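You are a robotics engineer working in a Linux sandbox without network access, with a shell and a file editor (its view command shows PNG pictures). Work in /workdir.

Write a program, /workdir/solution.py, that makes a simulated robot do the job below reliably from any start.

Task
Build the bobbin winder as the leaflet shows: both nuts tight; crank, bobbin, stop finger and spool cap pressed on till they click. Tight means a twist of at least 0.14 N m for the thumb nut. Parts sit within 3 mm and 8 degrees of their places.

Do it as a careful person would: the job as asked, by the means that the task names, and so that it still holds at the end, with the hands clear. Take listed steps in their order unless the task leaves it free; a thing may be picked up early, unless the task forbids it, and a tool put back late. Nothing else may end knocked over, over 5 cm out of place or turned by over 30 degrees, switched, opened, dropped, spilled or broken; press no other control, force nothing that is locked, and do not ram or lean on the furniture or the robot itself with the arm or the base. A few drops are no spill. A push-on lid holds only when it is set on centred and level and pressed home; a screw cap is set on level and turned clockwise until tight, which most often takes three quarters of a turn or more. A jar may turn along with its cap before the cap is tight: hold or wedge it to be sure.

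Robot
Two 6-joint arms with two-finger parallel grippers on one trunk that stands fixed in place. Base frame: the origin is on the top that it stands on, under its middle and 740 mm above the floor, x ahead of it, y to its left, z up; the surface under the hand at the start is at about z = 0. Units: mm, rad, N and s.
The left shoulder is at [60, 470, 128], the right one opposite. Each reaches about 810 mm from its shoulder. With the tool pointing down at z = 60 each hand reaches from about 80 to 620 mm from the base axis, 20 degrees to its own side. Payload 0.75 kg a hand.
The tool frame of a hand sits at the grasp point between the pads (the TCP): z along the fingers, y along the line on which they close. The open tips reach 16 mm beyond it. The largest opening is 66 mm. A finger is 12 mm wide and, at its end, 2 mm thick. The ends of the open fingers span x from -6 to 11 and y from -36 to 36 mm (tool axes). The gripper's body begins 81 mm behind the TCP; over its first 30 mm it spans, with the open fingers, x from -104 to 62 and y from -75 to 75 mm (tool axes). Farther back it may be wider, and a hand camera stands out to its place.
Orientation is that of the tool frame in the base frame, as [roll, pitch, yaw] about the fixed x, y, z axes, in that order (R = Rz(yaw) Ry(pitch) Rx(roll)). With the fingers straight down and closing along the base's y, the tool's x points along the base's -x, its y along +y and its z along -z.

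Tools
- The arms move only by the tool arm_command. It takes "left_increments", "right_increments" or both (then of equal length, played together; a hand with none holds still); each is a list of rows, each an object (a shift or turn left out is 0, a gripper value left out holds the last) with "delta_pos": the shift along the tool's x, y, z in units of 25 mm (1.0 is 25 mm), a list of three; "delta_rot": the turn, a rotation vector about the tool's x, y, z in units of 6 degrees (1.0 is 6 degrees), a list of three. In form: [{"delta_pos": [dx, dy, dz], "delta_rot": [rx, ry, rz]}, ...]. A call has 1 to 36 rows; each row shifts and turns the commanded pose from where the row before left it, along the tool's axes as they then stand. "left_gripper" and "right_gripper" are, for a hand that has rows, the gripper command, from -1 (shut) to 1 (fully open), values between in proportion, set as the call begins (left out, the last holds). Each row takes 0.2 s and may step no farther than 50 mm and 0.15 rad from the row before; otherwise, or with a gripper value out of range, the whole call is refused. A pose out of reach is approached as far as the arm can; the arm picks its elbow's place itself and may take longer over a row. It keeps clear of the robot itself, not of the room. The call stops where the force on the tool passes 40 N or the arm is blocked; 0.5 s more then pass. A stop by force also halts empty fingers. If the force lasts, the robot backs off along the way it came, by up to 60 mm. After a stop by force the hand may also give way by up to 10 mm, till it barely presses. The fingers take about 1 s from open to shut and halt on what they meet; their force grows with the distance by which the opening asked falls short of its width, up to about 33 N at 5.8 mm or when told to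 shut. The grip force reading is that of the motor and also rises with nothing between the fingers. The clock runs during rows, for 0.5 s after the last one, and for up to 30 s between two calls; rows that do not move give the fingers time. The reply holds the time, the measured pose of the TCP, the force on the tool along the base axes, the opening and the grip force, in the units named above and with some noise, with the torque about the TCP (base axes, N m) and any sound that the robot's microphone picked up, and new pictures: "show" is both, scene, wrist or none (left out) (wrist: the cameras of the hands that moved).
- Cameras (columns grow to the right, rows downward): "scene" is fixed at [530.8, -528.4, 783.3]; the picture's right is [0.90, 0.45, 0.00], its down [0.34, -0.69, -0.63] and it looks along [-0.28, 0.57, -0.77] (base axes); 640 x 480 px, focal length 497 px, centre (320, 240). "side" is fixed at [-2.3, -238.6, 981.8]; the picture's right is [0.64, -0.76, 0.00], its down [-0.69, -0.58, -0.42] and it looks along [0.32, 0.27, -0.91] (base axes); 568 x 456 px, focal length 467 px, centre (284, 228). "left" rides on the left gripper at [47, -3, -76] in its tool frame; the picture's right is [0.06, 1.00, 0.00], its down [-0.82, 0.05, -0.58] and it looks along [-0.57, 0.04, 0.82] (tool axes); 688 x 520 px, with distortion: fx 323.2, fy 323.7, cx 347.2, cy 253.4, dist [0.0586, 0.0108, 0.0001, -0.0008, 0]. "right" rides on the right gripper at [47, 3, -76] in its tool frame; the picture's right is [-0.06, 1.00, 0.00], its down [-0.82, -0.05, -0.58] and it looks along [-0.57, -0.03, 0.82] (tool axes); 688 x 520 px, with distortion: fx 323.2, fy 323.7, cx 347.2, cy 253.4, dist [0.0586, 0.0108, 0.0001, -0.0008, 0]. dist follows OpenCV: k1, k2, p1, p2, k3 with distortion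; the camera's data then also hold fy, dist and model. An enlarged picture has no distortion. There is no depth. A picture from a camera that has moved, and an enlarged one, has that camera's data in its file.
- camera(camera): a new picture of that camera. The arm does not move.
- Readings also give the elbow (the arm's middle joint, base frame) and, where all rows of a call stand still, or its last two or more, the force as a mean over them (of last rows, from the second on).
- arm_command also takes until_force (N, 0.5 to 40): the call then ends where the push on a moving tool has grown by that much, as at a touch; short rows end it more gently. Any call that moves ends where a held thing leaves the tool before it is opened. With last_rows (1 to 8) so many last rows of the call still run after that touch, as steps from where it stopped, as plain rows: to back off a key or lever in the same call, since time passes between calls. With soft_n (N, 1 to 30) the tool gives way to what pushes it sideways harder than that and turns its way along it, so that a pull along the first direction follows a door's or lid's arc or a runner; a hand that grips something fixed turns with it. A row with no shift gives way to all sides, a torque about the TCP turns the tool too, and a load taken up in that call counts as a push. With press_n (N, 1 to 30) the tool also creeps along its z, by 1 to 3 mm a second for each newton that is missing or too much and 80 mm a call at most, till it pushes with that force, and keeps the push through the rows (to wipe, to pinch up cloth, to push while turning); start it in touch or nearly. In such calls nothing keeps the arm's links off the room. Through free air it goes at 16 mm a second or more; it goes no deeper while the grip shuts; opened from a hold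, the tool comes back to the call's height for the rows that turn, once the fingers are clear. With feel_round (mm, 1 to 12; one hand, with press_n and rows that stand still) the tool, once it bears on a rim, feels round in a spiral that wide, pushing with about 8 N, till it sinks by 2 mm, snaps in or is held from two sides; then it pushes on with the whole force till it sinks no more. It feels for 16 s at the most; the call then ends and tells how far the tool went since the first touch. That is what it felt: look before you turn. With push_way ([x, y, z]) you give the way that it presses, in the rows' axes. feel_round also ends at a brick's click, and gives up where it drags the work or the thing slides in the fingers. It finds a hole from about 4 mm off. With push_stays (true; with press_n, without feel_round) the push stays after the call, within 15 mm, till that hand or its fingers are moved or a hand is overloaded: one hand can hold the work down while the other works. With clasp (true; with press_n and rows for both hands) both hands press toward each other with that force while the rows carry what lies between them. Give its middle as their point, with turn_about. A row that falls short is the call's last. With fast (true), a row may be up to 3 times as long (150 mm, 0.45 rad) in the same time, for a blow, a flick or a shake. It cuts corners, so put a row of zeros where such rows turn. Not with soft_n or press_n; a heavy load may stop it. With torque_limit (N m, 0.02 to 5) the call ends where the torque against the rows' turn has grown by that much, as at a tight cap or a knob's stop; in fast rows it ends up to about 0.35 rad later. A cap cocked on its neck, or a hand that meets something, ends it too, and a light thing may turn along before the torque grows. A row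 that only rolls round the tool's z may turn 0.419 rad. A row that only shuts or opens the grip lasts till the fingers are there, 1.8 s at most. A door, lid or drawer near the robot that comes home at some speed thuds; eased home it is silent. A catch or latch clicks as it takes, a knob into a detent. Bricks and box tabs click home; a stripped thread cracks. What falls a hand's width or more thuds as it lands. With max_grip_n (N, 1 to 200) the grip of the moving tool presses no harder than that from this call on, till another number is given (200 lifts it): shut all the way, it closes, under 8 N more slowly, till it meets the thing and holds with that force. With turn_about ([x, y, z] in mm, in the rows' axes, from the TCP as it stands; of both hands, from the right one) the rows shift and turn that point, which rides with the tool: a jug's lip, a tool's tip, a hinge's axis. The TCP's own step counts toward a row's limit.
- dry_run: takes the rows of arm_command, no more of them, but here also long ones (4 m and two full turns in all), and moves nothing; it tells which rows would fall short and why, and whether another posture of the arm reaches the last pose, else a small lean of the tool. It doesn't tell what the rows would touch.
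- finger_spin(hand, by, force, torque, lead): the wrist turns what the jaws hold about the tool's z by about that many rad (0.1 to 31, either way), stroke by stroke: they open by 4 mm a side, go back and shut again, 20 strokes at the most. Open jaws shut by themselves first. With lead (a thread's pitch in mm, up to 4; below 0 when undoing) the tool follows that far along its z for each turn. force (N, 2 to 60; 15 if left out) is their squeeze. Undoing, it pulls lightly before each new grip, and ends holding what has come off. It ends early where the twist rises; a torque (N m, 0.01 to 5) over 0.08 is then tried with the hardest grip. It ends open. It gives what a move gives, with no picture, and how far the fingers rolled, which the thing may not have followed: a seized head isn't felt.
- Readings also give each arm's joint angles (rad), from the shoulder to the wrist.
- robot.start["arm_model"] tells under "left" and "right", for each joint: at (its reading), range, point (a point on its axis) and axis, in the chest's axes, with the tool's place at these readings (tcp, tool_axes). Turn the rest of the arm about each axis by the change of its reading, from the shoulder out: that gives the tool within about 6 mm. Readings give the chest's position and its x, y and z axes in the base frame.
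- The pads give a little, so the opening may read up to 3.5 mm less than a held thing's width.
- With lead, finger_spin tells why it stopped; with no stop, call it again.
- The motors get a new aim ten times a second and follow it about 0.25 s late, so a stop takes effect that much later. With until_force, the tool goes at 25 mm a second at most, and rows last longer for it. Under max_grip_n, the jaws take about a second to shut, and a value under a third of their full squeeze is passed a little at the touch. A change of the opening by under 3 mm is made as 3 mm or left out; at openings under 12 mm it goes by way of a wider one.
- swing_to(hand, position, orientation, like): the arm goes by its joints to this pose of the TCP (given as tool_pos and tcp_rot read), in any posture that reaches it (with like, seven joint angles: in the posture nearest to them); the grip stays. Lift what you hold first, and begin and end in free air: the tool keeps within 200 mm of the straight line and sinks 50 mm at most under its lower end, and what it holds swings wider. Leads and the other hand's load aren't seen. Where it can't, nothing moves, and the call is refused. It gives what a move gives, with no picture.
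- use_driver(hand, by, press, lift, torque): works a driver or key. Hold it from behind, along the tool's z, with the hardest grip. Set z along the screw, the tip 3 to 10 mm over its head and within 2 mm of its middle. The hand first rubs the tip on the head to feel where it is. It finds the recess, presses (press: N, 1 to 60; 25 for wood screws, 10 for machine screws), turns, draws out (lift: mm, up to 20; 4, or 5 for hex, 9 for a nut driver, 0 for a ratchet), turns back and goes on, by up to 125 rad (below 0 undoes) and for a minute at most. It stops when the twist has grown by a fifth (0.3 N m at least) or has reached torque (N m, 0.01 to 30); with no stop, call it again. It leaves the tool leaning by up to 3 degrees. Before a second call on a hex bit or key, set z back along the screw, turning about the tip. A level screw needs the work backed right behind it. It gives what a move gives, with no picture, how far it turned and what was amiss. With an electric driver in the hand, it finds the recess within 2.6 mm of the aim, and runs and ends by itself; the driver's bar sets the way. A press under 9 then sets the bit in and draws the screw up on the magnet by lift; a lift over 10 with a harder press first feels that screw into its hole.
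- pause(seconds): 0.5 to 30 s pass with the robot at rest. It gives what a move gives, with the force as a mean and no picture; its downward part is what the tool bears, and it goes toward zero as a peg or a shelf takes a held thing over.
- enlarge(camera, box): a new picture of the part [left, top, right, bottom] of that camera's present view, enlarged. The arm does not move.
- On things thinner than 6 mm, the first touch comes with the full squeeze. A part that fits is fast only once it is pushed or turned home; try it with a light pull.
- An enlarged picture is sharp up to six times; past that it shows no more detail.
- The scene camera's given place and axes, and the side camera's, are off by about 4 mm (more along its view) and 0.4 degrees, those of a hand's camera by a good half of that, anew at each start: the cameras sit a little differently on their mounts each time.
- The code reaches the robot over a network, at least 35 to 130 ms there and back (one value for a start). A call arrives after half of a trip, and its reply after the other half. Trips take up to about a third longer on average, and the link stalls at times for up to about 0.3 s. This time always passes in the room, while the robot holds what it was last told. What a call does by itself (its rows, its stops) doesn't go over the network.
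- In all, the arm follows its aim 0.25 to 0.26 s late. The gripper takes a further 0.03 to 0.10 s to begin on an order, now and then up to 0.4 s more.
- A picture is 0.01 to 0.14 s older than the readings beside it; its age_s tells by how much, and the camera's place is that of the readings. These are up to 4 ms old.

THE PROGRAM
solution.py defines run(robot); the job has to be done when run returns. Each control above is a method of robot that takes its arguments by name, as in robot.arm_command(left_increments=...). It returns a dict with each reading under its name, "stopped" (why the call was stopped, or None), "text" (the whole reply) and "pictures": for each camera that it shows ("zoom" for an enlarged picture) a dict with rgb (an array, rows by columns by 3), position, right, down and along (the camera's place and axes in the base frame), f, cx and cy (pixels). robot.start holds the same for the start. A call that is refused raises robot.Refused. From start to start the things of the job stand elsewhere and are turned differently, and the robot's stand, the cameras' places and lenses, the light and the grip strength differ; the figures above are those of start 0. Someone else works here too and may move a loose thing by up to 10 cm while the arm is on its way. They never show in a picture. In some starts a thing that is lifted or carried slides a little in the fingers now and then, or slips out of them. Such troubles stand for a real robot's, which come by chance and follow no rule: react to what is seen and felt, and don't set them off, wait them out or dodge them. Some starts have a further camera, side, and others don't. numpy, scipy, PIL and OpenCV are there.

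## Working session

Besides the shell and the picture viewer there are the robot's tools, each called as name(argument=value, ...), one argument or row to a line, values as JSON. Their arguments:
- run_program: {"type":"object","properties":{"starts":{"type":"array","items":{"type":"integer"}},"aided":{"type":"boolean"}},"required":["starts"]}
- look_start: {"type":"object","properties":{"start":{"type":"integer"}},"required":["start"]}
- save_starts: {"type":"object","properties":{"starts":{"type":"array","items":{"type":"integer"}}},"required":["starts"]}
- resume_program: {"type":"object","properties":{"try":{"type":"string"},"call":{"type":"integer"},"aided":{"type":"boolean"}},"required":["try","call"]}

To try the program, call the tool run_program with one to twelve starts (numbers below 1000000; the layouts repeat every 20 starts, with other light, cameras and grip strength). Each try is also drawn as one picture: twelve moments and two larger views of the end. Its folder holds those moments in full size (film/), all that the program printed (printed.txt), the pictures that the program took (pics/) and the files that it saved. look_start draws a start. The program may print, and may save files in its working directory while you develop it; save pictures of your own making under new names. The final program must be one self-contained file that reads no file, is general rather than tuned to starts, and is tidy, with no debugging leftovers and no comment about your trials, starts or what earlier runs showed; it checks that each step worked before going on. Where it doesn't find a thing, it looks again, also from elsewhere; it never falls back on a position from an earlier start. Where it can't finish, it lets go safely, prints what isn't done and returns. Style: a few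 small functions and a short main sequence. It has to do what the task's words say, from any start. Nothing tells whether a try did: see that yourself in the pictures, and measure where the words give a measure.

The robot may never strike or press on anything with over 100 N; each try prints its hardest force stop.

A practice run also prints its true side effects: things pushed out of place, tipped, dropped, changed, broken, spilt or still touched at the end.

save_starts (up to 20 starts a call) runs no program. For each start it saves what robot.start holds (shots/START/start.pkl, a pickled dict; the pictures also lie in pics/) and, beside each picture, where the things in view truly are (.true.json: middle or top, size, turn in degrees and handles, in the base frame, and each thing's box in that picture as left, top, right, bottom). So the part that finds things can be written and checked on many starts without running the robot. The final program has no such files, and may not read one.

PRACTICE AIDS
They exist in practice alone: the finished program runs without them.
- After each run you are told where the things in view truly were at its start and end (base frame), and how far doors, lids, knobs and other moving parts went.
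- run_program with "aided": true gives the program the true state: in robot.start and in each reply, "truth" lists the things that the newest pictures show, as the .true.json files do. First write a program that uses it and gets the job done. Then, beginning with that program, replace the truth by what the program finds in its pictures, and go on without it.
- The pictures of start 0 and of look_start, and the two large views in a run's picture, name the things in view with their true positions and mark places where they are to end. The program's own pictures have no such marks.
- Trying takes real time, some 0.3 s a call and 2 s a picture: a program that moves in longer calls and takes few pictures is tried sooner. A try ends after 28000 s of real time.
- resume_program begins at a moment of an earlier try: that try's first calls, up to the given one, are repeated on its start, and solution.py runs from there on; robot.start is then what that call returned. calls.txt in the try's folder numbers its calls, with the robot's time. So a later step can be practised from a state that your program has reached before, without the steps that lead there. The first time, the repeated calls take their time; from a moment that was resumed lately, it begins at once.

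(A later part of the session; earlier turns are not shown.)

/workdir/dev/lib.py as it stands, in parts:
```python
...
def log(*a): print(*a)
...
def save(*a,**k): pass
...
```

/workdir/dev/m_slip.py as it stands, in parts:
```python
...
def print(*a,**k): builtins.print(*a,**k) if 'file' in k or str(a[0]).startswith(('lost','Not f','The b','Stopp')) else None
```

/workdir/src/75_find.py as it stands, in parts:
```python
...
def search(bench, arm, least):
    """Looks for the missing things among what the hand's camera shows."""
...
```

```bash
cd /workdir && cat src/50_arm.py src/40_parts.py
```

```text
# ------------------------------------------------------------------ the arms

JOINTS = [0, 1, 3, 4, 5, 6]
STIFFNESS = np.array([43, 265, 227, 10, 37, 10])  # of the joints, in proportion
DOWN = np.diag([-1.0, 1.0, -1.0])
TIP = np.array([2.7, 0.0, 16.2])
# A finger's corners with the hand shut: near and far at the tip, far and near at the root, and
# outside at the tip.
FINGER = np.array([(7.4, 0, 16.3), (-2, -0.1, 16.1), (-18.3, 4.6, -29), (15.6, 19.1, -21.9),
                   (7.9, 3.1, 15.1)])


class Trouble(Exception):
    """A step did not work, and may be tried again."""


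class Failure(Exception):
    """The job cannot be finished."""


def hand_at(tip, yaw, lean=0.0, roll=0.0):
    """The hand's pose with its fingertips at a point. At yaw 0 its camera looks along x; a
    positive lean points the fingers back, a positive roll to the left."""
    turn = Rotation.from_euler("ZXY", (yaw, roll, lean)).as_matrix()
    return pose(tip, turn @ DOWN) @ pose(-TIP)


def fingers(width):
    return [(FINGER + (0, width / 2, 0)) * (1, side, 1) for side in (1, -1)]


def row(T, step):
    """The row of a command that nudges the hand on from T."""
    shift, turn = step.reshape(2, 3) @ T[:3, :3]
    return {"delta_pos": (shift / 25).tolist(), "delta_rot": (turn / np.radians(6)).tolist()}


class Arm:
    """One arm. q holds its true joint angles, aim the angles that the robot was last told, and
    root the step from where the robot reckons the arm to stand to where it does."""

    def __init__(self, robot, side):
        start, model = robot.start, robot.start["arm_model"][side]
        chest = pose(start["chest position"], np.transpose(start["chest axes"]))
        self.robot, self.side, self.sign = robot, side, 1 if side == "left" else -1
        self.zero, self.limits = np.array(model["at"])[JOINTS], np.array(model["range"])[JOINTS]
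        self.points = apply(chest, model["point"])[JOINTS]
        self.axes = unit(np.array(model["axis"])[JOINTS] @ chest[:3, :3].T)
        tool_axes = Rotation.from_matrix(np.transpose(model["tool_axes"])).as_matrix()
        self.tool = chest @ pose(model["tcp"], tool_axes)
        self.shoulder, self.spin = self.points[1], np.sign(self.axes[5] @ self.tool[:3, 2])
        self.offsets, self.trim, self.read = np.zeros(6), np.zeros((2, 6)), self.zero
        self.root, self.clicked, self.adrift = np.eye(4), False, False
        self.note(start)
        self.aim = self.read
        view = View(start["pictures"][side])
        self.given_mount = inv(self.hand) @ view.T
        self.mount = self.find_mount(view)

    def chain(self, q):
        """The hand's pose at these angles, and its step for each joint's turn."""
        T, points, axes = self.root, [], []
        for point, axis, angle in zip(self.points, self.axes, q - self.zero):
            points.append(apply(T, point))
            axes.append(T[:3, :3] @ axis)
            turn = cv2.Rodrigues(axis * angle)[0]
            T = T @ pose(point - turn @ point, turn)
        T = T @ self.tool
        return T, np.c_[np.cross(axes, T[:3, 3] - points), axes].T

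    def solve(self, T, q):
        """The angles near q that bring the hand to T, or as near as they can."""
        lever = np.array([1, 1, 1, 200, 200, 200])
        for _ in range(25):
            now, slope = self.chain(q)
            miss, slope = gap(T, now) * lever, slope * lever[:, None]
            if np.abs(miss).max() < 0.01:
                break
            step = np.linalg.solve(slope.T @ slope + 4 * np.eye(6), slope.T @ miss)
            q = q + step * min(1, 0.4 / np.abs(step).max())
        return q

    def posture(self, T):
        """The elbow-up angles for a pose, or None where it is out of easy reach."""
        was, out = self.tool[:2, 3] - self.shoulder[:2], apply(T, (0, 0, -200))[:2] - self.shoulder[:2]
        swing = wrap(np.arctan2(out[1], out[0]) - np.arctan2(was[1], was[0])) * self.axes[0, 2]
        q = np.array([wrap(self.zero[0] + swing), 0.2, 1.3, 0, 1.6, 0])
        q[5] = wrap(yaw_of(T) - yaw_of(self.chain(q)[0])) * self.axes[5, 2]
        q = self.solve(T, q)
        q[5] = wrap(q[5])
        free = np.minimum(q - self.limits[:, 0], self.limits[:, 1] - q).min() > 0.1
        easy = q[1] > -0.6 and q[2] > 0.3 and q[4] > 0.3 and abs(q[3]) < 1.5
        return q if free and easy and norm(gap(T, self.chain(q)[0])) < 0.1 else None

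    @property
    def q(self):
        return self.read + self.offsets

    @property
    def hand(self):
        return self.chain(self.q)[0]

    @property
    def tips(self):
        return apply(self.hand, TIP)

    @property
    def parked(self):
        return self.hand[1, 3] * self.sign > 350 and self.hand[2, 3] > 150

    def note(self, reply):
        """Takes in the readings of a reply."""
        self.reply, self.width = reply, reply[f"{self.side}_width"]
        self.force = np.array(reply[f"{self.side}_ft_force"])
        self.twist = reply[f"{self.side}_ft_torque"][2]
        self.clicked |= any(sound in reply.get("text", "") for sound in ("snap", "click"))
        turn = Rotation.from_euler("xyz", reply[f"{self.side}_tcp_rot"]).as_matrix()
        self.read = self.solve(self.root @ pose(reply[f"{self.side}_tool_pos"], turn),
                               np.array(reply[f"{self.side}_joint angles"])[JOINTS])
        if "out of reach" in reply.get("text", ""):
            self.aim, self.adrift = self.read - self.lag(self.q, 0), True
            log('   SHORT', self.robot.n, [l for l in reply['text'].split('\n') if 'out of reach' in l])  #dev
        if reply.get("stopped"):
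            self.aim = self.read

    def sync(self):
        """Tells the robot afresh, in free air, where the hand is to be."""
        aim = self.read - self.lag(self.q, 0)
        T = inv(self.root) @ self.chain(aim)[0]
        self.note(self.robot.swing_to(
            hand=self.side, position=T[:3, 3].tolist(), like=np.insert(aim, 2, 0).tolist(),
            orientation=Rotation.from_matrix(T[:3, :3]).as_euler("xyz").tolist()))
        self.aim, self.adrift = aim, False

    def lag(self, q, way):
        """How far friction and weight keep each joint from its aim as it moves up or down."""
        reach = norm(apply(self.chain(q)[0], (0, 0, -100))[:2] - self.shoulder[:2])
        rising, falling = self.trim + 1e-3 * np.array([[-3, 2, -2, -3.5, -3, -3.5],
                                                       [3, 0.08 * reach, 12, 3.5, 4, 3.5]])
        return (rising + falling) / 2 + way * (rising - falling) / 2

    def follow(self, path, free=True, **options):
        """Drives the joints along a path, each led by its lag. Long free moves teach the lag."""
        aims, last, way, run = [], self.q, np.zeros(6), np.zeros(6)
        for q in path:
            step = np.where(np.abs(q - last) > 1e-3, q - last, 0)
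            run = np.where(step * way < 0, 0, run) + np.abs(step)
            way, last = np.where(step, np.sign(step), way), last + step
            for to in [q] if aims else [self.q, q]:
                aims.append(np.where(way, to - self.offsets - self.lag(to, way), self.aim))
        self.send(aims, **options)
        if free and self.adrift:
            self.sync()
        elif free:
            miss = np.clip(self.q - path[-1], -0.01, 0.01) * (run > 0.015)
            self.trim += miss * (0.25 + 0.15 * np.array([way, -way]))

    def rest(self, **options):
        """Eases the shoulder and the elbow, so that the hand stays where it is."""
        eased = self.read - self.lag(self.q, 0)
        self.send([np.r_[self.aim[0], eased[1:3], self.aim[3:]]], **options)

    def hover(self, T, point, height, tolerance):
        """Comes to rest at a height from which the shoulder alone brings a point of the hand to
        its place at T. The joints stick and slip, so each is run up anew till it stops right."""
        q = self.solve(T, self.q)
        arc = np.eye(6)[1] / self.chain(q)[1][2, 1]
        self.follow([q + arc * (height + above) for above in (8, 8, 5, 2, 0)])
        self.rest()
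        runs, tried = np.array([0.011, 0, 0, 0, 0.024, 0.014]), np.zeros(6, bool)
        for _ in range(12):
            hand, slope = self.chain(self.q)
            slope[:3] += np.cross(slope[3:].T, hand[:3, :3] @ point).T
            slope = slope[[0, 1, 2, 5]] * [[1], [1], [1], [50]] * [1, 1, 0, 0, 1, 1]
            miss = np.r_[apply(T, point) - apply(hand, point), 50 * gap(T, hand)[5]]
            step = np.linalg.solve(slope.T @ slope + np.diag([400, 400, 1, 1, 900, 100]), slope.T @ miss)
            step *= min(1, 0.03 / max(np.abs(step).max(), 1e-9))
            off = (norm(slope * step, axis=0) > tolerance) & (runs > 0)
            VERBOSE and log('      hover z %.1f' % (hand[2, 3] - T[2, 3]), (norm(slope, axis=0) * step)[[0, 4, 5]])  #dev
            if not off.any():
                return
            aim = np.where(tried, self.aim + 0.6 * step, self.read + step - self.lag(self.q, 1))
            aim, tried = np.where(off, aim, self.aim), tried | off
            self.send([aim - share * runs * off for share in (1, 1, 0.5, 0.2, 0)])

    def sink(self, z, slack=0.8, firmest=5):
        """Lowers the hand by the shoulder alone to a height, and tells whether it got there.
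        Where something holds it up, its aim goes at most firmest mm beyond it."""
        arc = np.eye(6)[1] / self.chain(self.q)[1][2, 1]
        beyond = 0
        while self.hand[2, 3] > z + slack and beyond < firmest:
            was = self.hand[2, 3]
            step = min(was - z + beyond, firmest + 3 - 1.5 * min(beyond, 2))
            start = np.where(arc, self.read - self.lag(self.q, 1), self.aim)
            self.send([start - arc * step * share for share in (0.2, 0.5, 0.8, 1, 1)])
            beyond = max(step - (was - self.hand[2, 3]), beyond + 0.5 * (was - self.hand[2, 3] < 0.5))
            VERBOSE and log('      sink left %.1f beyond %.1f' % (self.hand[2, 3] - z, beyond), self.force)  #dev
        return self.hand[2, 3] <= z + slack

    def press(self, force):
        """Pushes straight down, ever harder, till it hears a click or pushes with that force."""
        slope = self.chain(self.q)[1]
        rise = slope[2] + np.cross(slope[3:].T, self.tips - self.hand[:3, 3])[:, 2]
        way = rise / STIFFNESS / (rise @ (rise / STIFFNESS))
        for _ in range(10):
            step = np.clip((force - self.force[2]) / 3.5, 1.5, 9)
            self.send([self.aim - way * step * share for share in (0.3, 0.6, 1, 1, 1)], may_stop=True)
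            log('      press z %.1f' % apply(self.hand, TIP)[2], self.force, (self.read - self.aim) * 1e3, self.width)  #dev
            if self.clicked or self.reply["stopped"] or self.force[2] > force:
                return

    def send(self, aims, may_stop=False, **options):
        """Sends the aims as rows, in as many calls as they need."""
        rows, last = [], self.chain(self.aim)[0]
        for T in (self.chain(aim)[0] for aim in aims):
            step = gap(T, last)
            count = int(max(norm(step[:3]) / 48, norm(step[3:]) / 0.145)) + 1
            for _ in range(count):
                rows.append(row(last, step / count))
                last = nudged(last, step / count)
        self.aim = aims[-1]
        for first in range(0, len(rows), 36):
            self.note(self.robot.arm_command(
                **{f"{self.side}_increments": rows[first:first + 36]}, **options))
            if self.reply["stopped"] and not may_stop:
                raise Trouble(self.reply["stopped"])

    def admits(self, T):
        """Whether the robot lets the hand come to T, and a little nearer to its own shoulder."""
        inward = (self.shoulder - T[:3, 3]) * (1, 1, 0)
        if norm(inward) > 260:
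            return True
        q = self.solve(pose(6 * unit(inward)) @ T, self.posture(T)) - self.offsets
        poses = [self.chain(self.aim + share * (q - self.aim))[0] for share in np.linspace(0, 1, 5)]
        rows = [row(a, gap(b, a)) for a, b in zip(poses, poses[1:])]
        return "body" not in self.robot.dry_run(**{f"{self.side}_increments": rows})["text"]

    def line(self, q, T, pace=30):
        """Angles that take the hand from q straight to T."""
        start, end = self.chain(q)[0], self.posture(T)
        if end is None:
            end = self.solve(T, q)
            if norm(gap(T, self.chain(end)[0])) > 2 or np.abs(end - q).max() > 0.6:
                raise Trouble("out of reach")
        count = int(max(norm(T[:3, 3] - start[:3, 3]) / pace, np.abs(end - q).max() / 0.12)) + 1
        path = [q]
        for share in np.arange(1, count + 1) / count:
            turn = self.chain(q + share * (end - q))[0][:3, :3]
            path.append(self.solve(pose(start[:3, 3] + share * (T - start)[:3, 3], turn), path[-1]))
        return path[1:]

    def go(self, *poses, pace=30, **options):
        path = [self.q]
        for T in poses:
            path += self.line(path[-1], T, pace)
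        self.follow(path[1:], **options)

    def rise(self, height, pace=6):
        """Lifts the hand straight up, as far as the arm allows."""
        path = [self.q]
        for share in np.linspace(0, 1, int(abs(height) / pace) + 2)[1:]:
            q = self.solve(lifted(self.hand, share * height), path[-1])
            path.append(q if q[1] > -0.9 and q[2] > 0.15 else path[-1])
        self.follow(path[1:], free=False)

    def grip(self, width, force=200):
        self.send([self.aim], max_grip_n=force, **{f"{self.side}_gripper": width / 33 - 1})

    @property
    def wrist(self):
        """How far the wrist is turned clockwise, as the hand sees it."""
        return self.spin * self.q[5]

    def roll(self, angle, pace=0.4, **options):
        """Turns the wrist alone, and tells whether it was stopped."""
        count = int(abs(angle) / pace) + 1
        rows = [{"delta_rot": [0, 0, angle / count / np.radians(6)]}] * count
        self.aim = self.aim + np.eye(6)[5] * self.spin * angle
        self.note(self.robot.arm_command(**{f"{self.side}_increments": rows}, **options))
        return bool(self.reply["stopped"])

    def find_mount(self, view):
        """The camera's true pose in the hand, from where it sees the fingers."""
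        view.T = self.given_mount
        rows = np.vstack([segment(corners[a], corners[b], 1.5)[1:-1]
                          for corners in fingers(self.width) for a, b in ((0, 1), (1, 2), (4, 3))])
        fit = fit_edges([view], lambda _, T: moved(T, rows), np.eye(4), leeway(4, 0.2),
                        (4, 3, 2, 1, 0.5, 0.3), view.eye)
        return inv(fit.T) @ view.T

    def view(self, picture):
        """A picture of this hand's camera, blind where the fingers are."""
        view, blind = View(picture), np.zeros(picture["rgb"].shape[:2], np.uint8)
        self.read = self.solve(self.root @ view.T @ inv(self.given_mount), self.read)
        view.T = self.mount
        for (near, far, far_root, root, outer), side in zip(fingers(self.width), (60, -60)):
            corners = [far, near, outer, root, root + (1, side, 0), far_root + (0, side, -25),
                       1.45 * far_root - 0.45 * far]
            rim = np.linspace(corners, np.roll(corners, -1, 0), 6, axis=1).reshape(-1, 3)
            cv2.fillPoly(blind, [view.pixels(rim).round().astype(np.int32)], 1)
        view.blind = cv2.dilate(blind, np.ones((int(view.f[0] / 130) * 2 + 3,) * 2)) > 0
        view.T = self.hand @ self.mount
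        return view

    def look(self):
        self.rest(show="wrist")
        return self.view(self.reply["pictures"][self.side])

    def zoom(self, view, points):
        """An enlarged picture of the part of a wide view that holds these points."""
        pixels = np.clip(view.pixels(points), 0, view.size)
        low, high = pixels.min(0), pixels.max(0)
        size = view.size * np.clip(((high - low + 24) / view.size).max(), 1 / 6, 0.9)
        corner = np.clip((low + high - size) / 2, 0, view.size - size)
        box = np.r_[corner, corner + size].astype(int).tolist()
        return self.view(self.robot.enlarge(camera=self.side, box=box)["pictures"]["zoom"])

    def viewpoint(self, target, distance, *turn):
        """The pose from which the camera has a point in the clear upper part of its picture."""
        T = hand_at((0, 0, 0), *turn)
        return pose(target - apply(T @ self.mount, distance * unit(np.array([0, -0.45, 1])))) @ T

# ------------------------------------------------------------------ the kit, in the base's frame

PLAIN, RED, YELLOW, BLUE, DARK = 1, 2, 4, 8, 16
ROW, DECK = -14.0, 16.0  # of the row of shafts, and the height of the base's top
STUDS, WIND = (-90.0, 52.0), 2.7
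TIGHT = 0.18, 0.22  # N m: a nut has to take the first twist twice, or the second once
WHEEL_Y, IDLER_Y, SPINDLE_Y = -45.0, -1.5, 23.9
POST, SOCKET, BOSS = (22.0, 23.9), (32.0, 62.1), (18.0, 95.1)


def peg(y, collar, collar_top, radius, top):
    return Solid([(collar, 16), (collar, collar_top), (radius, collar_top), (radius, top - 1.5),
                  (radius - 1, top)], ROW, y)


BASE = [Solid([(12.3, 0), (14.3, 2), (14.3, 13.9), (12.2, 16)], 0, 0, 37.6, 110.6),
        *(peg(y, 7, 34.4, 3, 53) for y in STUDS),
        peg(WHEEL_Y, 5.7, 18, 3, 34), peg(IDLER_Y, 5.7, 18, 3, 43), peg(SPINDLE_Y, 4.7, 18, 2, 32),
        Solid([(5, 16), (5, 50), (2.5, 50), (2.5, 57), (1.5, 58)], *POST),
        block(*SOCKET, 7.3, 7.3, 16, 30), block(*SOCKET, 3.45, 3.45, 29.99, 30),
        Solid([(11, 16), (11, 30), (3.25, 30)], *BOSS)]


class Part:
    """A part of the kit. Its frame is at the foot of its hole. It ends at seat, and first meets
    its mate at the height entry. The fingers pinch it at that height, where it is that wide,
    with one of the yaws (any, if it is round). T is where it lies, if that is known, and misses
    are the places where it was gone for in vain. arm is the arm that works on it, and held its
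    pose in that hand since it was taken up."""

    def __init__(self, name, shape, paints, seat, entry, pinch, width, yaws=(), force=200, clicks=False):
        self.name, self.shape, self.paints = name, shape, paints
        self.seat, self.entry, self.pinch, self.width = upright(*seat), entry, pinch, width
        self.yaws, self.force, self.clicks = yaws, force, clicks
        self.points, self.lead = cloud(shape, 4), entry - seat[2]
        self.top = seat[2] + self.points[:, 2].max()
        self.stands_alone = name not in ("thread guide", "spool pin")
        self.T = self.last = self.rest = self.arm = self.hold = self.held = self.plan = None
        self.touched = self.fallen = self.free = self.fitted = False
        self.moves = self.setbacks = 0
        self.misses = []

    def place(self, T):
        self.T = T

    def lose(self, near):
        """It is not where it was. Its rest may have been moved with it, unless that was tried."""
        if self.rest and self.last is not None and norm(near - self.last) < 15:
            self.rest = None
        if self.rest:
            self.rest.place(None)
        self.T, self.last = None, near

    @property
    def face(self):
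        """The opening and the height with which the fingertips bear on its top."""
        (_, before), (radius, z) = self.shape[0].profile[-2:]
        return (0, self.top - self.seat[2, 3]) if z > before else (2 * radius + 3, before)

    def lowest(self, T):
        return apply(T, self.points)[:, 2].min()

    def grounded(self, T):
        """T, shifted so that the part rests on the table at the origin."""
        return pose((*-T[:2, 3], -self.lowest(T))) @ T

    def reversed(self, T):
        """The pose in which it takes the same room as at T, but upside down."""
        return T @ pose((0, 0, self.points[:, 2].max()), (np.pi, 0, 0))

    @property
    def lying(self):
        return int(tilt_of(self.T) > 0.8)


class Rest:
    """A stand for parts, each at a distance x from its middle and a height z."""

    paints, touched, misses = PLAIN | RED | YELLOW | DARK, False, ()

    def __init__(self, name, shape, *loads):
        self.name, self.shape, self.loads, self.T = name, shape, loads, None
        for part, _, _ in loads:
            part.rest = self

    def laden(self):
        return self.shape + [solid for part, x, z in self.loads if part.rest
                             for solid in shifted(part.shape, x, z)]

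    def place(self, T):
        self.T = T
        for part, x, z in self.loads:
            if part.rest:
                part.T = T if T is None else T @ pose((x, 0, z))


def middle_of(shape, T):
    return apply(T, cloud(shape)).mean(0)


def missed(thing, place):
    return sum(norm(place - miss) < 20 for miss in thing.misses)


def turned(*profile):
    return [Solid(profile)]


def holes(z, *places):
    return [Solid([(radius, z - 0.01), (radius, z)], x) for x, radius in places]


ALONG, ACROSS = (0, np.pi), (np.pi / 2, -np.pi / 2)
WHEEL = turned((27, 0), (27, 11.4), (26.5, 11.9), (7, 11.9), (7, 39), (6, 40), (4, 40), (4, 47), (3, 48))
WHEEL += holes(11.95, (0, 21), (0, 23))
HUB = turned((14.6, 0.1), (14.6, 1.6), (14.1, 2.1), (11, 2.1), (11, 12.5), (10, 14), (3.28, 14))
HUB += holes(0.1, (0, 4.2))
TYRE = turned((15.9, 0.2), (15.9, 8.4), (15.3, 9), (12, 9), (11, 8))
SPINDLE = turned((9.05, 0.1), (9.05, 13.8), (4, 13.8), (4, 31.5), (3.5, 32), (2.87, 32), (2.87, 43.8), (1.7, 45))
PLATE = [block(0, 0, 85, 13.9, 0, 8), *holes(8, (71, 3.8), (26, 7.8), (-17.5, 3.8), (-42.9, 4.8), (-71, 3.8))]
NUT = turned((6.8, 0.7), (6.8, 4.8), (10.95, 4.8), (10.95, 12.4), (10.35, 13), (3.3, 13)) + holes(0.7, (0, 3.7))
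BOBBIN = turned((10.35, 0.2), (10.35, 1.8), (9.25, 2.6), (9.25, 9.2), (10.35, 10), (10.35, 11.5), (9.85, 12),
                (4.1, 12), (2.85, 10.8))
CRANK = [*turned((8.97, 0.5), (8.97, 11.5), (4.26, 11.5)), block(24, 0, 16, 4.6, 0.8, 6.6),
         Solid([(4, 6.6), (7.1, 12.5), (7.1, 25.5), (4.4, 29)], 33.1)]
STOP = [*turned((7, 0.3), (7, 10.5), (6.5, 11), (2.73, 11)), block(15, 0, 8.7, 2.86, 0.4, 8.6)]
EYE = [(5.3 + 1.1 * np.sin(angle), -1.1 * np.cos(angle)) for angle in np.arange(12) * np.pi / 6]
GUIDE = [block(0, 0, 3.04, 3.04, 0, 35.5), Solid(EYE, frame=pose((0, 0, 41), (0, -np.pi / 2, 0)))]
PIN = turned((2, 0), (3, 1), (3, 80.5), (2, 82))
FELT = turned((17, 0), (17, 4), (3.6, 4))
SPOOL = turned((15, 0), (15, 2), (14, 2), (14, 50), (15, 50), (15, 52), (4.3, 52), (3.4, 51))
CAP = turned((16, 0.4), (16, 2.5), (9.6, 2.5), (9.6, 11.5), (9.1, 12), (3.25, 12)) + holes(0.4, (0, 3.7))
PIN_REST = [block(0, 0, 75.3, 22, 0, 8), block(0, 0, 7.7, 7.7, 8, 22), Solid([(9, 8), (9, 22)], 52.3),
            Solid([(7, 8), (7, 18), (2.55, 18), (2.55, 26.5)], -52.3)]
PLATE_REST = [block(-55, 0, 6, 25, 0, 12), block(55, 0, 6, 25, 0, 12), block(0, 0, 49, 6, 0, 4)]
# How far some parts can lean and shift on their mates.
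PLAY = [(GUIDE, 0.06, 0.8), (PIN, 0.036, 0.8), (TYRE, 0.27, 1.6)]


def kit():
    """The parts in the order of the leaflet."""
    right = -np.pi / 2
    return [Part("drive wheel", WHEEL, RED | PLAIN | YELLOW, (ROW, WHEEL_Y, 18), 34, 27, 14),
            Part("idler hub", HUB, YELLOW, (ROW, IDLER_Y, 18), 43, 12, 22),
            Part("rubber tyre", TYRE, DARK | PLAIN, (ROW, IDLER_Y, 20.6), 32, 7.5, 32, force=4),
            Part("spindle", SPINDLE, PLAIN, (ROW, SPINDLE_Y, 18), 32, 8, 18),
            Part("bridge plate", PLATE, PLAIN, (ROW, -19, 34.4, right), 58, 4, 28, ALONG),
            *(Part("thumb nut", NUT, YELLOW, (ROW, y, 42.4), 53, 10, 22) for y in STUDS),
            Part("bobbin", BOBBIN, PLAIN | DARK, (ROW, SPINDLE_Y, 50), 63, 5.5, 21, clicks=True),
            Part("crank", CRANK, DARK | PLAIN | RED | YELLOW, (ROW, WHEEL_Y, 58, right), 66, 7, 18, ALONG, clicks=True),
            Part("stop finger", STOP, BLUE, (*POST, 50, np.pi), 58, 7, 14, ALONG, clicks=True),
            Part("thread guide", GUIDE, YELLOW | PLAIN, (*SOCKET, 16, right), 30, 27, 6, ACROSS),
            Part("spool pin", PIN, PLAIN, (*BOSS, 16), 30, 55, 6),
            Part("felt pad", FELT, RED, (*BOSS, 30), 98, 2, 34, force=4),
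            Part("thread spool", SPOOL, BLUE | PLAIN | DARK, (*BOSS, 34), 98, 41, 30),
            Part("spool cap", CAP, YELLOW, (*BOSS, 87), 98, 10, 19.2, clicks=True)]
```

```bash
cd /workdir && cat dev/show.sh; dev/show.sh runs/069_start158 455 570 2>/dev/null | head -60; dev/show.sh 069_start158 455 570 2>/dev/null | head -60; ls runs/069_start158 | grep -v jpg
```

```text
#!/bin/bash
# run from-call to-call
awk -v a=$2 -v b=$3 '{for(i=1;i<=NF;i++) if($i ~ /^[0-9]+$/ && $1!="found" && $1!="CHECKPOINT" && $1!="grasp"){n=$i+0;break}} n>=a && n<=b' runs/$1/log.txt | grep -v "dry\|^   call\|^  base\|CHECKP" | sed 's/(array(//;s/score //;s/share //;s/the fingers //;s/  */ /g' | cut -c1-${4:-115}
 inspect 455 [-0.73 0.04 1.63 -0.22 0.19 0. ] 0.86 0.85
PLAN thumb nut right 455 seated yaw 45 75 lean -0
 seen 460 [-0.3 2.15 2.74 0.03 0.05 0. ] 0.82 0.84
 grasp [-0.54 0.97 0.3 0.08 -0.18 0.56] width 20.4
 held 471 [ 0.23 -0.08 0.67 0.23 0.28 0.01] tilt 0.9 0.89 0.89 pinch [ 2.24 -0.05 12.17]
 engage True 484 [-0.7 -0.5 -3.37 -0.57 0.12 -0.32] F [-0.4 -2.2 6.7] w 20.4
 stance 0.4 best 0.0 left
 inspect 495 [ 0.21 1.18 8.16 -0.56 -0.55 -0. ] 0.85 0.84
 stroke 504 [0.31 2.27 1.81] q6 2.69 [ 1.3 2.2 -1.6] 0.05 20.7 False
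 inspect 511 [ 0.1 1.14 8.22 -0.59 -0.76 -0. ] 0.79 0.84
 stroke 519 [0.29 1.42 6.9 ] q6 2.69 [2.8 5.9 0.6] 0.03 20.7 False
 inspect 526 [ 0.14 0.96 8.02 -0.21 -0.06 0. ] 0.81 0.86
 stroke 536 [1.32 2.35 6.83] q6 2.69 [-0.3 -3.7 -2.3] 0.03 20.7 False
 inspect 543 [ 0.2 1.15 8.22 -0.73 -0.7 -0. ] 0.80 0.84
 stroke 555 [-5.34 2.61 8.87] q6 2.69 [-1.2 -0.4 0.1] 0.05 20.7 False
 inspect 562 [-0.78 0.47 0.93 1.23 0.1 0. ] 0.06 0.27
calls.txt
cp_0.pkl
cp_1.pkl
cp_2.pkl
cp_3.pkl
cp_4.pkl
cp_5.pkl
cp_found.pkl
film
film.png
log.txt
pics
printed.txt
rec.pkl
solution.py
trace.txt
```

```bash
cd /workdir && cat /tmp/n1.py | head -40; cat > /tmp/n2.py <<'E'
import glob,re,numpy as np
seqs=[]
for f in sorted(glob.glob('runs/0[56]*/log.txt')):
    cur=None
    for l in open(f):
        if l.startswith('PLAN'):
            cur=[] if 'thumb nut' in l and 'seated' in l else None
            if cur is not None: seqs.append((f,cur))
        elif cur is not None and l.startswith('  inspect'):
            v=[float(x) for x in re.search(r'\[(.*?)\]',l).group(1).split()]
            cur.append(v[:3])
print(len(seqs))
for f,c in seqs:
    if c and c[0][2]>7.55: print(f[5:18],' | '.join('%.1f (%.1f %.1f)'%(v[2],v[0],v[1]) for v in c[:6]))
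s=np.array([c[1][2] for f,c in seqs if len(c)>1]); print(np.percentile(s,[5,50,90,95,99]))
E
python3 /tmp/n2.py
```

```text
exec(open('dev/lib.py').read())
import re
np.set_printoptions(precision=1)
R=[];D=[]
for f in sorted(_g.glob('runs/0[4-9]*/log.txt')):
    if int(f[5:8])<47 or f[5:8] in('059','064'): continue
    seq=None
    for l in open(f):
        if l.startswith('PLAN'):
            seq=[] if 'thumb nut' in l and 'seated' in l else None
            if seq is not None: R.append((f[5:-8],seq,[]))
        if seq is None: continue
        m=re.search(r'inspect (\d+) \[(.*)\] score',l)
        if m: v=np.array(m.group(2).split(),float); seq.append((v[2],norm(v[:2])))
        m=re.search(r'(engage|felt) True \d+ \[(.*?)\] F \[(.*?)\]',l)
        if m: R[-1][2][:]=[*np.array(m.group(2).split(),float)[:3],float(m.group(3).split()[2])]
    try:
        a,b=load_cp(f[:-7]+'cp_found.pkl'),load_cp(f[:-7]+'cp_14.pkl'); D.append((norm((a.base-b.base)[:2,3]),f[5:-8],(b.base-a.base)[:2,3],wrap(yaw_of(b.base)-yaw_of(a.base))*57.3))
    except Exception as e: pass
R=[r for r in R if r[1]]
print(len(R),np.percentile([r[1][0][0] for r in R],[0,5,25,50,75,95,100]))
for r in sorted(R,key=lambda r:-r[1][0][0])[:22]: print(r[0],np.array(r[2]),*['%.1f/%.1f'%x for x in r[1][:7]])
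D.sort(key=lambda d:-d[0]); print(len(D),np.percentile([d[0] for d in D],[50,75,90,95,100]))
for d in D[:10]: print('%.0f'%d[0],d[1],d[2],'%.1f'%d[3])
204
051_start101/ 7.6 (-0.2 -0.8) | 6.4 (-0.5 -0.3) | 5.9 (-0.1 -0.6) | 5.1 (-0.3 -0.6) | 4.2 (-0.2 -0.6) | 3.4 (-0.3 -0.6)
051_start107/ 7.6 (0.2 0.5) | 6.9 (0.3 0.5) | 5.8 (0.1 0.4) | 5.0 (0.2 0.4) | 4.3 (0.2 0.7) | 3.4 (0.2 0.6)
057_start113/ 7.7 (0.1 0.7) | 6.9 (0.2 0.6) | 6.2 (0.1 0.6) | 5.3 (-0.0 0.6) | 4.4 (0.1 0.7) | 3.6 (0.1 0.7)
057_start115/ 7.7 (0.0 0.4) | 7.1 (0.1 0.7) | 6.4 (-0.1 0.1) | 5.7 (-0.0 0.1) | 4.4 (-0.1 0.2) | 3.3 (-0.0 0.5)
057_start120/ 7.7 (0.1 1.1) | 6.9 (0.1 1.2) | 6.1 (0.1 1.1) | 5.3 (0.1 1.1) | 4.8 (0.0 1.1) | 3.5 (0.2 1.0)
058_start123/ 7.7 (0.1 0.4) | 6.5 (0.1 0.4) | 5.7 (0.0 0.4) | 5.0 (0.1 0.4) | 4.2 (-0.0 0.4) | 3.3 (0.1 0.4)
058_start126/ 7.9 (0.1 0.6) | 7.2 (0.1 0.8) | 6.6 (0.1 0.5) | 5.6 (0.0 0.6) | 4.7 (0.1 0.5) | 4.0 (0.0 0.7)
058_start128/ 7.7 (0.1 1.0) | 6.8 (-0.0 1.2) | 6.0 (0.1 1.1) | 5.1 (0.1 1.1) | 4.3 (-0.1 1.1) | 3.9 (-0.6 -0.9)
058_start130/ 7.6 (-0.0 -0.6) | 6.8 (-0.2 -0.6) | 5.8 (-0.2 -0.6) | 5.0 (-0.1 -0.6) | 4.2 (-0.2 -0.6) | 3.3 (-0.2 -0.6)
058_start131/ 7.6 (-0.4 -0.7) | 6.5 (-0.7 -0.7) | 5.7 (-0.7 -0.6) | 4.8 (-0.7 -0.7) | 4.1 (-0.5 -0.8) | 3.0 (-0.6 -0.6)
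061_start146/ 7.9 (0.1 0.6) | 8.9 (0.0 0.2) | 8.0 (0.0 0.7) | 8.3 (0.3 0.6) | 8.7 (0.0 0.3) | 8.1 (0.1 0.7)
061_start148/ 7.6 (0.0 1.1) | 6.7 (0.1 1.0) | 5.8 (0.1 1.0) | 5.0 (0.1 1.0) | 4.1 (-0.0 1.1) | 3.5 (0.1 1.1)
061_start153/ 7.7 (0.2 0.8) | 6.6 (0.0 0.5) | 6.0 (0.2 0.7) | 5.1 (-0.0 0.8) | 4.3 (0.1 0.7) | 3.6 (0.0 0.8)
061_start154/ 7.7 (0.0 0.4) | 7.2 (0.0 0.5) | 5.7 (0.1 0.5) | 4.8 (0.2 0.6) | 4.0 (0.1 0.6) | 3.2 (-0.1 0.7)
063_start158/ 7.7 (-0.2 -0.7) | 6.6 (-0.2 -0.6) | 6.0 (-0.2 -0.6) | 5.3 (-0.2 -0.6) | 4.3 (-0.1 -0.6) | 3.5 (-0.3 -0.7)
063_start161/ 7.8 (0.3 0.4) | 6.7 (0.3 0.6) | 5.8 (0.1 0.6) | 5.1 (0.3 0.5) | 4.1 (0.3 0.6) | 3.4 (0.3 0.5)
063_start161/ 7.6 (-0.4 -1.1) | 6.3 (-0.5 -0.7) | 5.5 (-0.6 -0.7) | 4.8 (-0.6 -0.8) | 3.9 (-0.3 -0.6) | 3.1 (-0.6 -0.7)
063_start165/ 7.6 (0.4 0.5) | 6.8 (0.3 0.4) | 6.0 (0.3 0.3) | 5.2 (0.4 0.3) | 4.3 (0.3 0.3) | 3.4 (0.2 0.5)
063_start165/ 7.8 (-0.5 -0.8) | 7.0 (-0.4 -0.9) | 6.2 (-0.5 -0.9) | 5.1 (-0.5 -0.8) | 4.5 (-0.5 -0.8) | 3.5 (-0.4 -0.8)
063_start166/ 7.6 (-0.2 0.7) | 6.3 (-0.5 0.6) | 5.5 (-0.4 0.7) | 4.8 (-0.5 0.7) | 4.0 (-0.3 0.7) | 3.0 (-0.4 0.6)
063_start166/ 7.9 (0.2 0.7) | 7.1 (0.1 0.7) | 6.4 (0.2 0.6) | 5.5 (0.1 0.6) | 4.8 (0.1 0.7) | 3.9 (0.1 0.7)
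064_start201/ 7.7 (0.6 0.6) | 6.3 (0.4 0.5) | 5.4 (0.5 0.7) | 5.1 (0.6 0.7) | 4.0 (0.5 0.6) | 3.3 (0.6 0.6)
064_start205/ 11.6 (-0.7 -0.7)
065_start173/ 7.8 (0.3 -0.0) | 6.7 (0.3 0.6) | 5.6 (0.2 0.6) | 5.0 (0.2 -0.1) | 4.3 (0.2 -0.1) | 3.3 (0.2 0.6)
065_start175/ 7.9 (0.3 0.7) | 6.9 (0.1 0.5) | 6.2 (0.2 0.7) | 5.3 (0.2 0.7) | 4.6 (0.2 0.7) | 3.9 (0.2 0.7)
067_start180/ 7.6 (0.1 0.7) | 7.9 (0.1 0.3) | 7.2 (0.1 0.1) | 6.1 (-0.1 0.2) | 5.3 (-0.0 0.1) | 4.3 (-0.1 0.1)
068_start208/ 7.7 (0.1 1.1) | 6.6 (-0.3 1.0) | 6.0 (-0.2 1.1) | 5.0 (-0.5 1.2) | 4.4 (-0.1 1.1) | 3.6 (-0.9 -0.8)
068_start210/ 7.6 (-0.2 -0.6) | 6.5 (-0.3 -0.4) | 5.7 (-0.4 -0.6) | 4.9 (-0.3 -0.6) | 4.0 (-0.2 -0.4) | 3.3 (-0.2 -0.7)
068_start215/ 7.9 (0.2 0.8) | 7.0 (0.3 0.6) | 6.0 (0.2 0.4) | 5.5 (0.1 0.6) | 4.6 (0.1 0.7) | 3.9 (0.2 0.8)
068_start217/ 8.0 (0.1 1.1) | 7.1 (0.1 0.8) | 6.2 (-0.0 0.9) | 5.4 (0.2 1.0) | 4.5 (0.1 1.0) | 3.6 (0.1 0.9)
068_start218/ 7.6 (0.2 1.1) | 6.8 (0.1 1.1) | 6.0 (0.2 1.1) | 5.1 (0.2 1.0) | 4.2 (0.2 1.0) | 3.4 (0.1 1.1)
069_start120/ 7.7 (0.2 0.8) | 7.0 (0.1 0.8) | 6.2 (0.1 0.8) | 5.3 (0.1 0.7) | 4.3 (0.2 0.7) | 3.6 (0.2 0.6)
069_start158/ 8.2 (0.2 1.2) | 8.2 (0.1 1.1) | 8.0 (0.1 1.0) | 8.2 (0.2 1.1) | 0.9 (-0.8 0.5)
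069_start180/ 7.6 (0.1 0.7) | 7.9 (-0.0 0.2) | 7.1 (-0.1 0.2) | 6.1 (-0.2 0.2) | 5.3 (-0.2 0.1) | 4.7 (-0.0 0.3)
[5.757  6.29   6.8    7.0315 7.9193]
```

```bash
cd /workdir && grep -n "PLAN thumb" runs/061_start146/log.txt runs/069_start180/log.txt; awk '/PLAN thumb/{c++} c>=1' runs/061_start146/log.txt | grep -v "^  base\|dry\|CHECKP" | sed 's/  */ /g' | cut -c1-120 | head -90
```

```text
runs/061_start146/log.txt:78:PLAN thumb nut right 287 seated yaw 60 75 lean -0
runs/061_start146/log.txt:113:PLAN thumb nut right 460 seated yaw 45 75 lean -0
runs/069_start180/log.txt:68:PLAN thumb nut right 266 seated yaw 30 60 lean -0
runs/069_start180/log.txt:103:PLAN thumb nut right 440 seated yaw 240 75 lean -0
PLAN thumb nut right 287 seated yaw 60 75 lean -0
 seen 292 [ 1.23 1.52 2.83 -0.16 -0.05 -0. ] score 0.83 share 0.78
 grasp [-1.1 0.72 1.14 -0.43 0.36 0.09] width 20.8
 held 306 [-0.2 -0.04 -0.35 0.04 -0.28 -0. ] tilt 0.3 share 0.88 0.87 pinch [ 1.51 -0.02 12.01]
 engage True 311 [-1.12 -0.57 -3.28 -0.43 -0.08 0.33] F [-3.2 -6.1 1.8] w 20.8
 stance 0.4 best 0.0 right
 inspect 322 [-0.16 0.42 7.16 0.1 -0.22 -0. ] score 0.86 share 0.84
 stroke 330 [-0.33 0.03 4.87] q6 2.69 [-1. -3.8 -3.7] 0.05 20.8 False
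 inspect 337 [-0.09 0.34 6.24 -0.24 -0.79 0. ] score 0.86 share 0.84
 stroke 345 [-0.38 0.71 5.68] q6 2.69 [ 0.3 -2.5 -6.5] 0.04 20.8 False
 inspect 352 [-0.23 0.41 5.42 0.28 -0.1 -0. ] score 0.85 share 0.83
 stroke 365 [-0.1 -2.94 4.55] q6 2.69 [ 1. -5.6 -0.7] 0.1 20.8 False
 inspect 372 [-0.17 0.49 4.79 0.67 0.19 0. ] score 0.85 share 0.83
 stroke 381 [-0.1 -0.83 4.92] q6 2.69 [ 1.2 -2.9 1.6] 0.06 20.8 False
 inspect 388 [-0.06 0.21 3.66 0.14 -0.17 0. ] score 0.84 share 0.83
 stroke 398 [-0.19 0.47 3.79] q6 2.69 [ 0.9 -1.1 -2.8] 0.06 20.8 False
 inspect 405 [-0.06 0.46 3.16 0.24 -0.51 -0. ] score 0.85 share 0.84
 stroke 414 [-0.15 -1.19 5.45] q6 2.69 [ 1.2 -2. 0.1] 0.03 20.8 False
 inspect 421 [-0.14 0.25 1.81 0.21 0.13 0. ] score 0.84 share 0.82
 call 431 arm_command | clock: 668.5 / right joints allow a turn about the tool's z of: [1.92, -4.014] / stopped in row 
 stroke 431 [ 0.13 -0.5 6.33] q6 1.11 [-0.7 0.8 1.1] -0.09 20.8 True
 inspect 438 [-0.72 -1.02 0.92 0.23 -0.06 -0. ] score 0.83 share 0.81
 tighten 452 [0.21, 0.23, 0.23, 0.26, 0.33, 0.31] 20.5
 inspect 460 [-0.61 -1.08 0.79 0.27 -0.13 -0. ] score 0.83 share 0.83
PLAN thumb nut right 460 seated yaw 45 75 lean -0
 seen 465 [ 0.68 0.92 2.53 -0.15 -0.02 0. ] score 0.84 share 0.78
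 grasp [-1.53 0.71 0.95 -0.36 -0.02 -0. ] width 20.8
 held 477 [ 0.18 0.01 0.16 -0.11 -0. 0.03] tilt 0.8 share 0.88 0.88 pinch [ 1.25 -0.03 12.32]
 engage True 483 [-1.04 -0.79 -3.35 -0.13 0.46 0.12] F [ -2.7 -10.2 5.5] w 20.8
 stance 0.3 best 0.0 right
 inspect 494 [ 0.11 0.62 7.93 -0.14 -0.19 -0. ] score 0.84 share 0.83
 stroke 503 [-0.2 2.09 5.56] q6 2.69 [ 0.4 -0.9 -3.5] 0.01 20.5 False
 inspect 510 [ 0.04 0.18 8.94 0.13 -0.42 -0. ] score 0.84 share 0.85
 stroke 518 [0.08 1.06 5.36] q6 2.70 [ -1.7 -11. -2.9] -0.02 21.0 False
 inspect 525 [ 0.03 0.65 7.98 -0.09 -0.32 0. ] score 0.83 share 0.84
 stroke 533 [0.5 1.25 5.68] q6 2.69 [ 0.5 -2.3 -0.1] 0.03 21.2 False
 inspect 540 [ 0.28 0.6 8.29 -0.26 -1. 0. ] score 0.82 share 0.85
 stroke 548 [0.04 0.81 5.67] q6 2.69 [ 1.6 0.2 -0.4] 0.05 21.0 False
 inspect 555 [ 0.01 0.26 8.65 0.14 -0.31 -0. ] score 0.83 share 0.85
 stroke 570 [ 0.69 -0.94 4.52] q6 2.69 [ 1.5 0. -0.7] 0.04 20.8 False
 inspect 577 [ 0.09 0.67 8.09 -0.04 -0.53 0. ] score 0.82 share 0.84
 stroke 586 [-0.31 -0.63 4.28] q6 2.69 [ 0.8 -2.8 -2.4] 0.08 20.8 False
 inspect 593 [ 0.23 0.25 8.34 0.28 -0.75 0. ] score 0.84 share 0.84
 stroke 602 [-0.49 1.56 2.17] q6 2.69 [-0.5 -2.6 -3.3] 0.03 20.5 False
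 inspect 609 [ 0.11 0.17 7.2 -0.12 -0.84 -0. ] score 0.85 share 0.84
 stroke 617 [-0.54 0.72 4.8 ] q6 2.69 [ 1. 2. -2.4] 0.05 20.8 False
 inspect 624 [-0.25 0.32 6.36 0.45 0.29 -0. ] score 0.83 share 0.84
 stroke 632 [-0.51 0.64 4.51] q6 2.69 [ -1.7 -13.8 -5. ] 0.1 21.2 False
 inspect 639 [ 0. 0.14 5.72 0.22 -0.34 0. ] score 0.83 share 0.85
 stroke 649 [-0.21 -0.35 4.48] q6 2.69 [-1.3 -9.7 -4.8] 0.05 21.2 False
 inspect 656 [ 0.03 0.06 4.65 0.06 -0.62 0. ] score 0.84 share 0.85
 stroke 666 [-0.3 0.55 4.74] q6 2.69 [ 1.8 3.9 -0.9] 0.02 20.8 False
 inspect 673 [-0.07 0.16 3.9 0.31 -0.28 -0. ] score 0.85 share 0.84
 stroke 683 [-0.46 0.96 3.18] q6 2.69 [-1. -3. -7.6] 0.01 20.5 False
 inspect 690 [ 0.02 0.6 2.26 -0.25 -0.62 -0. ] score 0.87 share 0.84
 call 699 arm_command | clock: 1087.8 / right joints allow a turn about the tool's z of: [4.014, -1.92] / stopped in row
 stroke 699 [ 0.76 -0.17 5.42] q6 -1.06 [ -1.2 -11.1 -6. ] -0.05 20.8 True
 inspect 706 [-0.81 -0.7 1.42 0.07 0.03 -0. ] score 0.85 share 0.82
 tighten 721 [0.15, 0.21, 0.27, 0.33, 0.36, 0.36] 20.5
 inspect 729 [-0.87 -0.59 1.24 -0.17 0.01 0. ] score 0.86 share 0.82
PLAN bobbin left 729 seated yaw 315 285 lean -0
 seen 736 [ 1.26 2.09 -0.75 -0.13 -0.6 0. ] score 0.69 share 0.76
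 grasp [ 0.37 -1.8 1.72 -0.39 -0.05 0.43] width 19.2
 held 749 [-0.69 0.01 -0.27 0.11 -0.65 0. ] tilt 0.1 share 0.79 0.78 pinch [ 3.68 0. 12.68]
 mate spindle [-0.25 -0.07 -0.02] share 0.74
 engage True 756 [-0.55 0.5 -4.3 0.56 -0.09 0.09] F [-0.4 1.3 2.7] w 19.2
 down lead 13.0 757 [ 0.29 -0.81 -12.66 -0.05 0.24 0.06] F [ 0.5 -3. 6. ] w 19.2
 inspect 765 [-0.08 -0.59 0.41 -0.7 -0.98 -0. ] score 0.70 share 0.84
 stance 0.1 best 0.0 left
 call 773 arm_command | clock: 1185.5 / left joints allow a turn about the tool's z of: [2.967, -2.967] / heard: snap
 press z 62.2 [ 1. -3.1 17.4] [ -1.22 -13.1 -5.55 0.25 2.48 0.31] 8.8
 inspect 781 [-0.12 -0.56 -0.78 -0.64 -0.97 -0. ] score 0.63 share 0.83
PLAN crank right 784 [ 200. -240. 9.34] yaw 339 129 lean 90
 seen 791 [ 1.2 2.36 -0.66 0.12 -0.52 -0.81] score 0.67 share 0.65
 grasp [ 0.38 0.05 0.17 0.11 0.72 -0.17] width 13.2
 held 803 [-0.51 0.1 0.14 0.95 0.12 -0.11] tilt 88.3 share 0.61 0.63 pinch [ 2.3 0.06 12.94]
 set down [ 0.65 -0.6 -0.97 -0.02 0.23 -0.15] [-5.6 -6.7 13.7]
PLAN crank right 812 [ 200. -240. -0.5] yaw 304 270 lean 43
 seen 817 [ 1.45 -0.47 -0.12 1.96 -0.47 -0.62] score 0.62 share 0.71
 grasp [ 1.76 -0.31 0.24 0.09 -0.53 -0.21] width 13.0
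 held 827 [ -7.52 -0.08 5.67 -8.75 -0.24 -11.73] tilt 1.8 share 0.42 0.50 pinch [ 2.78 -0.53 14.92]
 set down [ 3.18 1.37 1.76 0.61 -0.5 -0.42] [ 1.5 -1.4 10.4]
PLAN crank right 836 seated yaw 180 90 lean -0
 seen 842 [-4.39 -4.26 -2.79 0.16 -0.34 3.01] score 0.31 share 0.50
TROUBLE 842 the crank is not where it was (array([ 204.67, -239.29, 40.05]), 29.0)
 found crank 0.55 [ 200.27 -243.33 -1.69] tilt 0
PLAN crank right 850 seated yaw 343 270 lean -0
 seen 855 [ 0.23 -0.29 0.01 -0.15 -0.4 -0.2 ] score 0.71 share 0.70
 grasp [ 0.12 0.26 -0.08 0.3 -0.13 0.08] width 16.8
 held 865 [-0.32 -0.03 -0.02 -0.01 -0.88 0.25] tilt 1.4 share 0.66 0.66 pinch [ 2.52 -0. 11.09]
```

```bash
cd /workdir && python3 -c "
from PIL import Image
fs=['runs/069_start158/%s_insp.jpg'%n for n in ('0495','0511','0543','0562')]
ims=[Image.open(f) for f in fs]
w,h=ims[0].size
o=Image.new('RGB',(2*w,2*h))
for i,m in enumerate(ims): o.paste(m,((i%2)*w,(i//2)*h))
o.thumbnail((1200,1000)); o.save('/tmp/v.png')"
```

```text
(no output)
```

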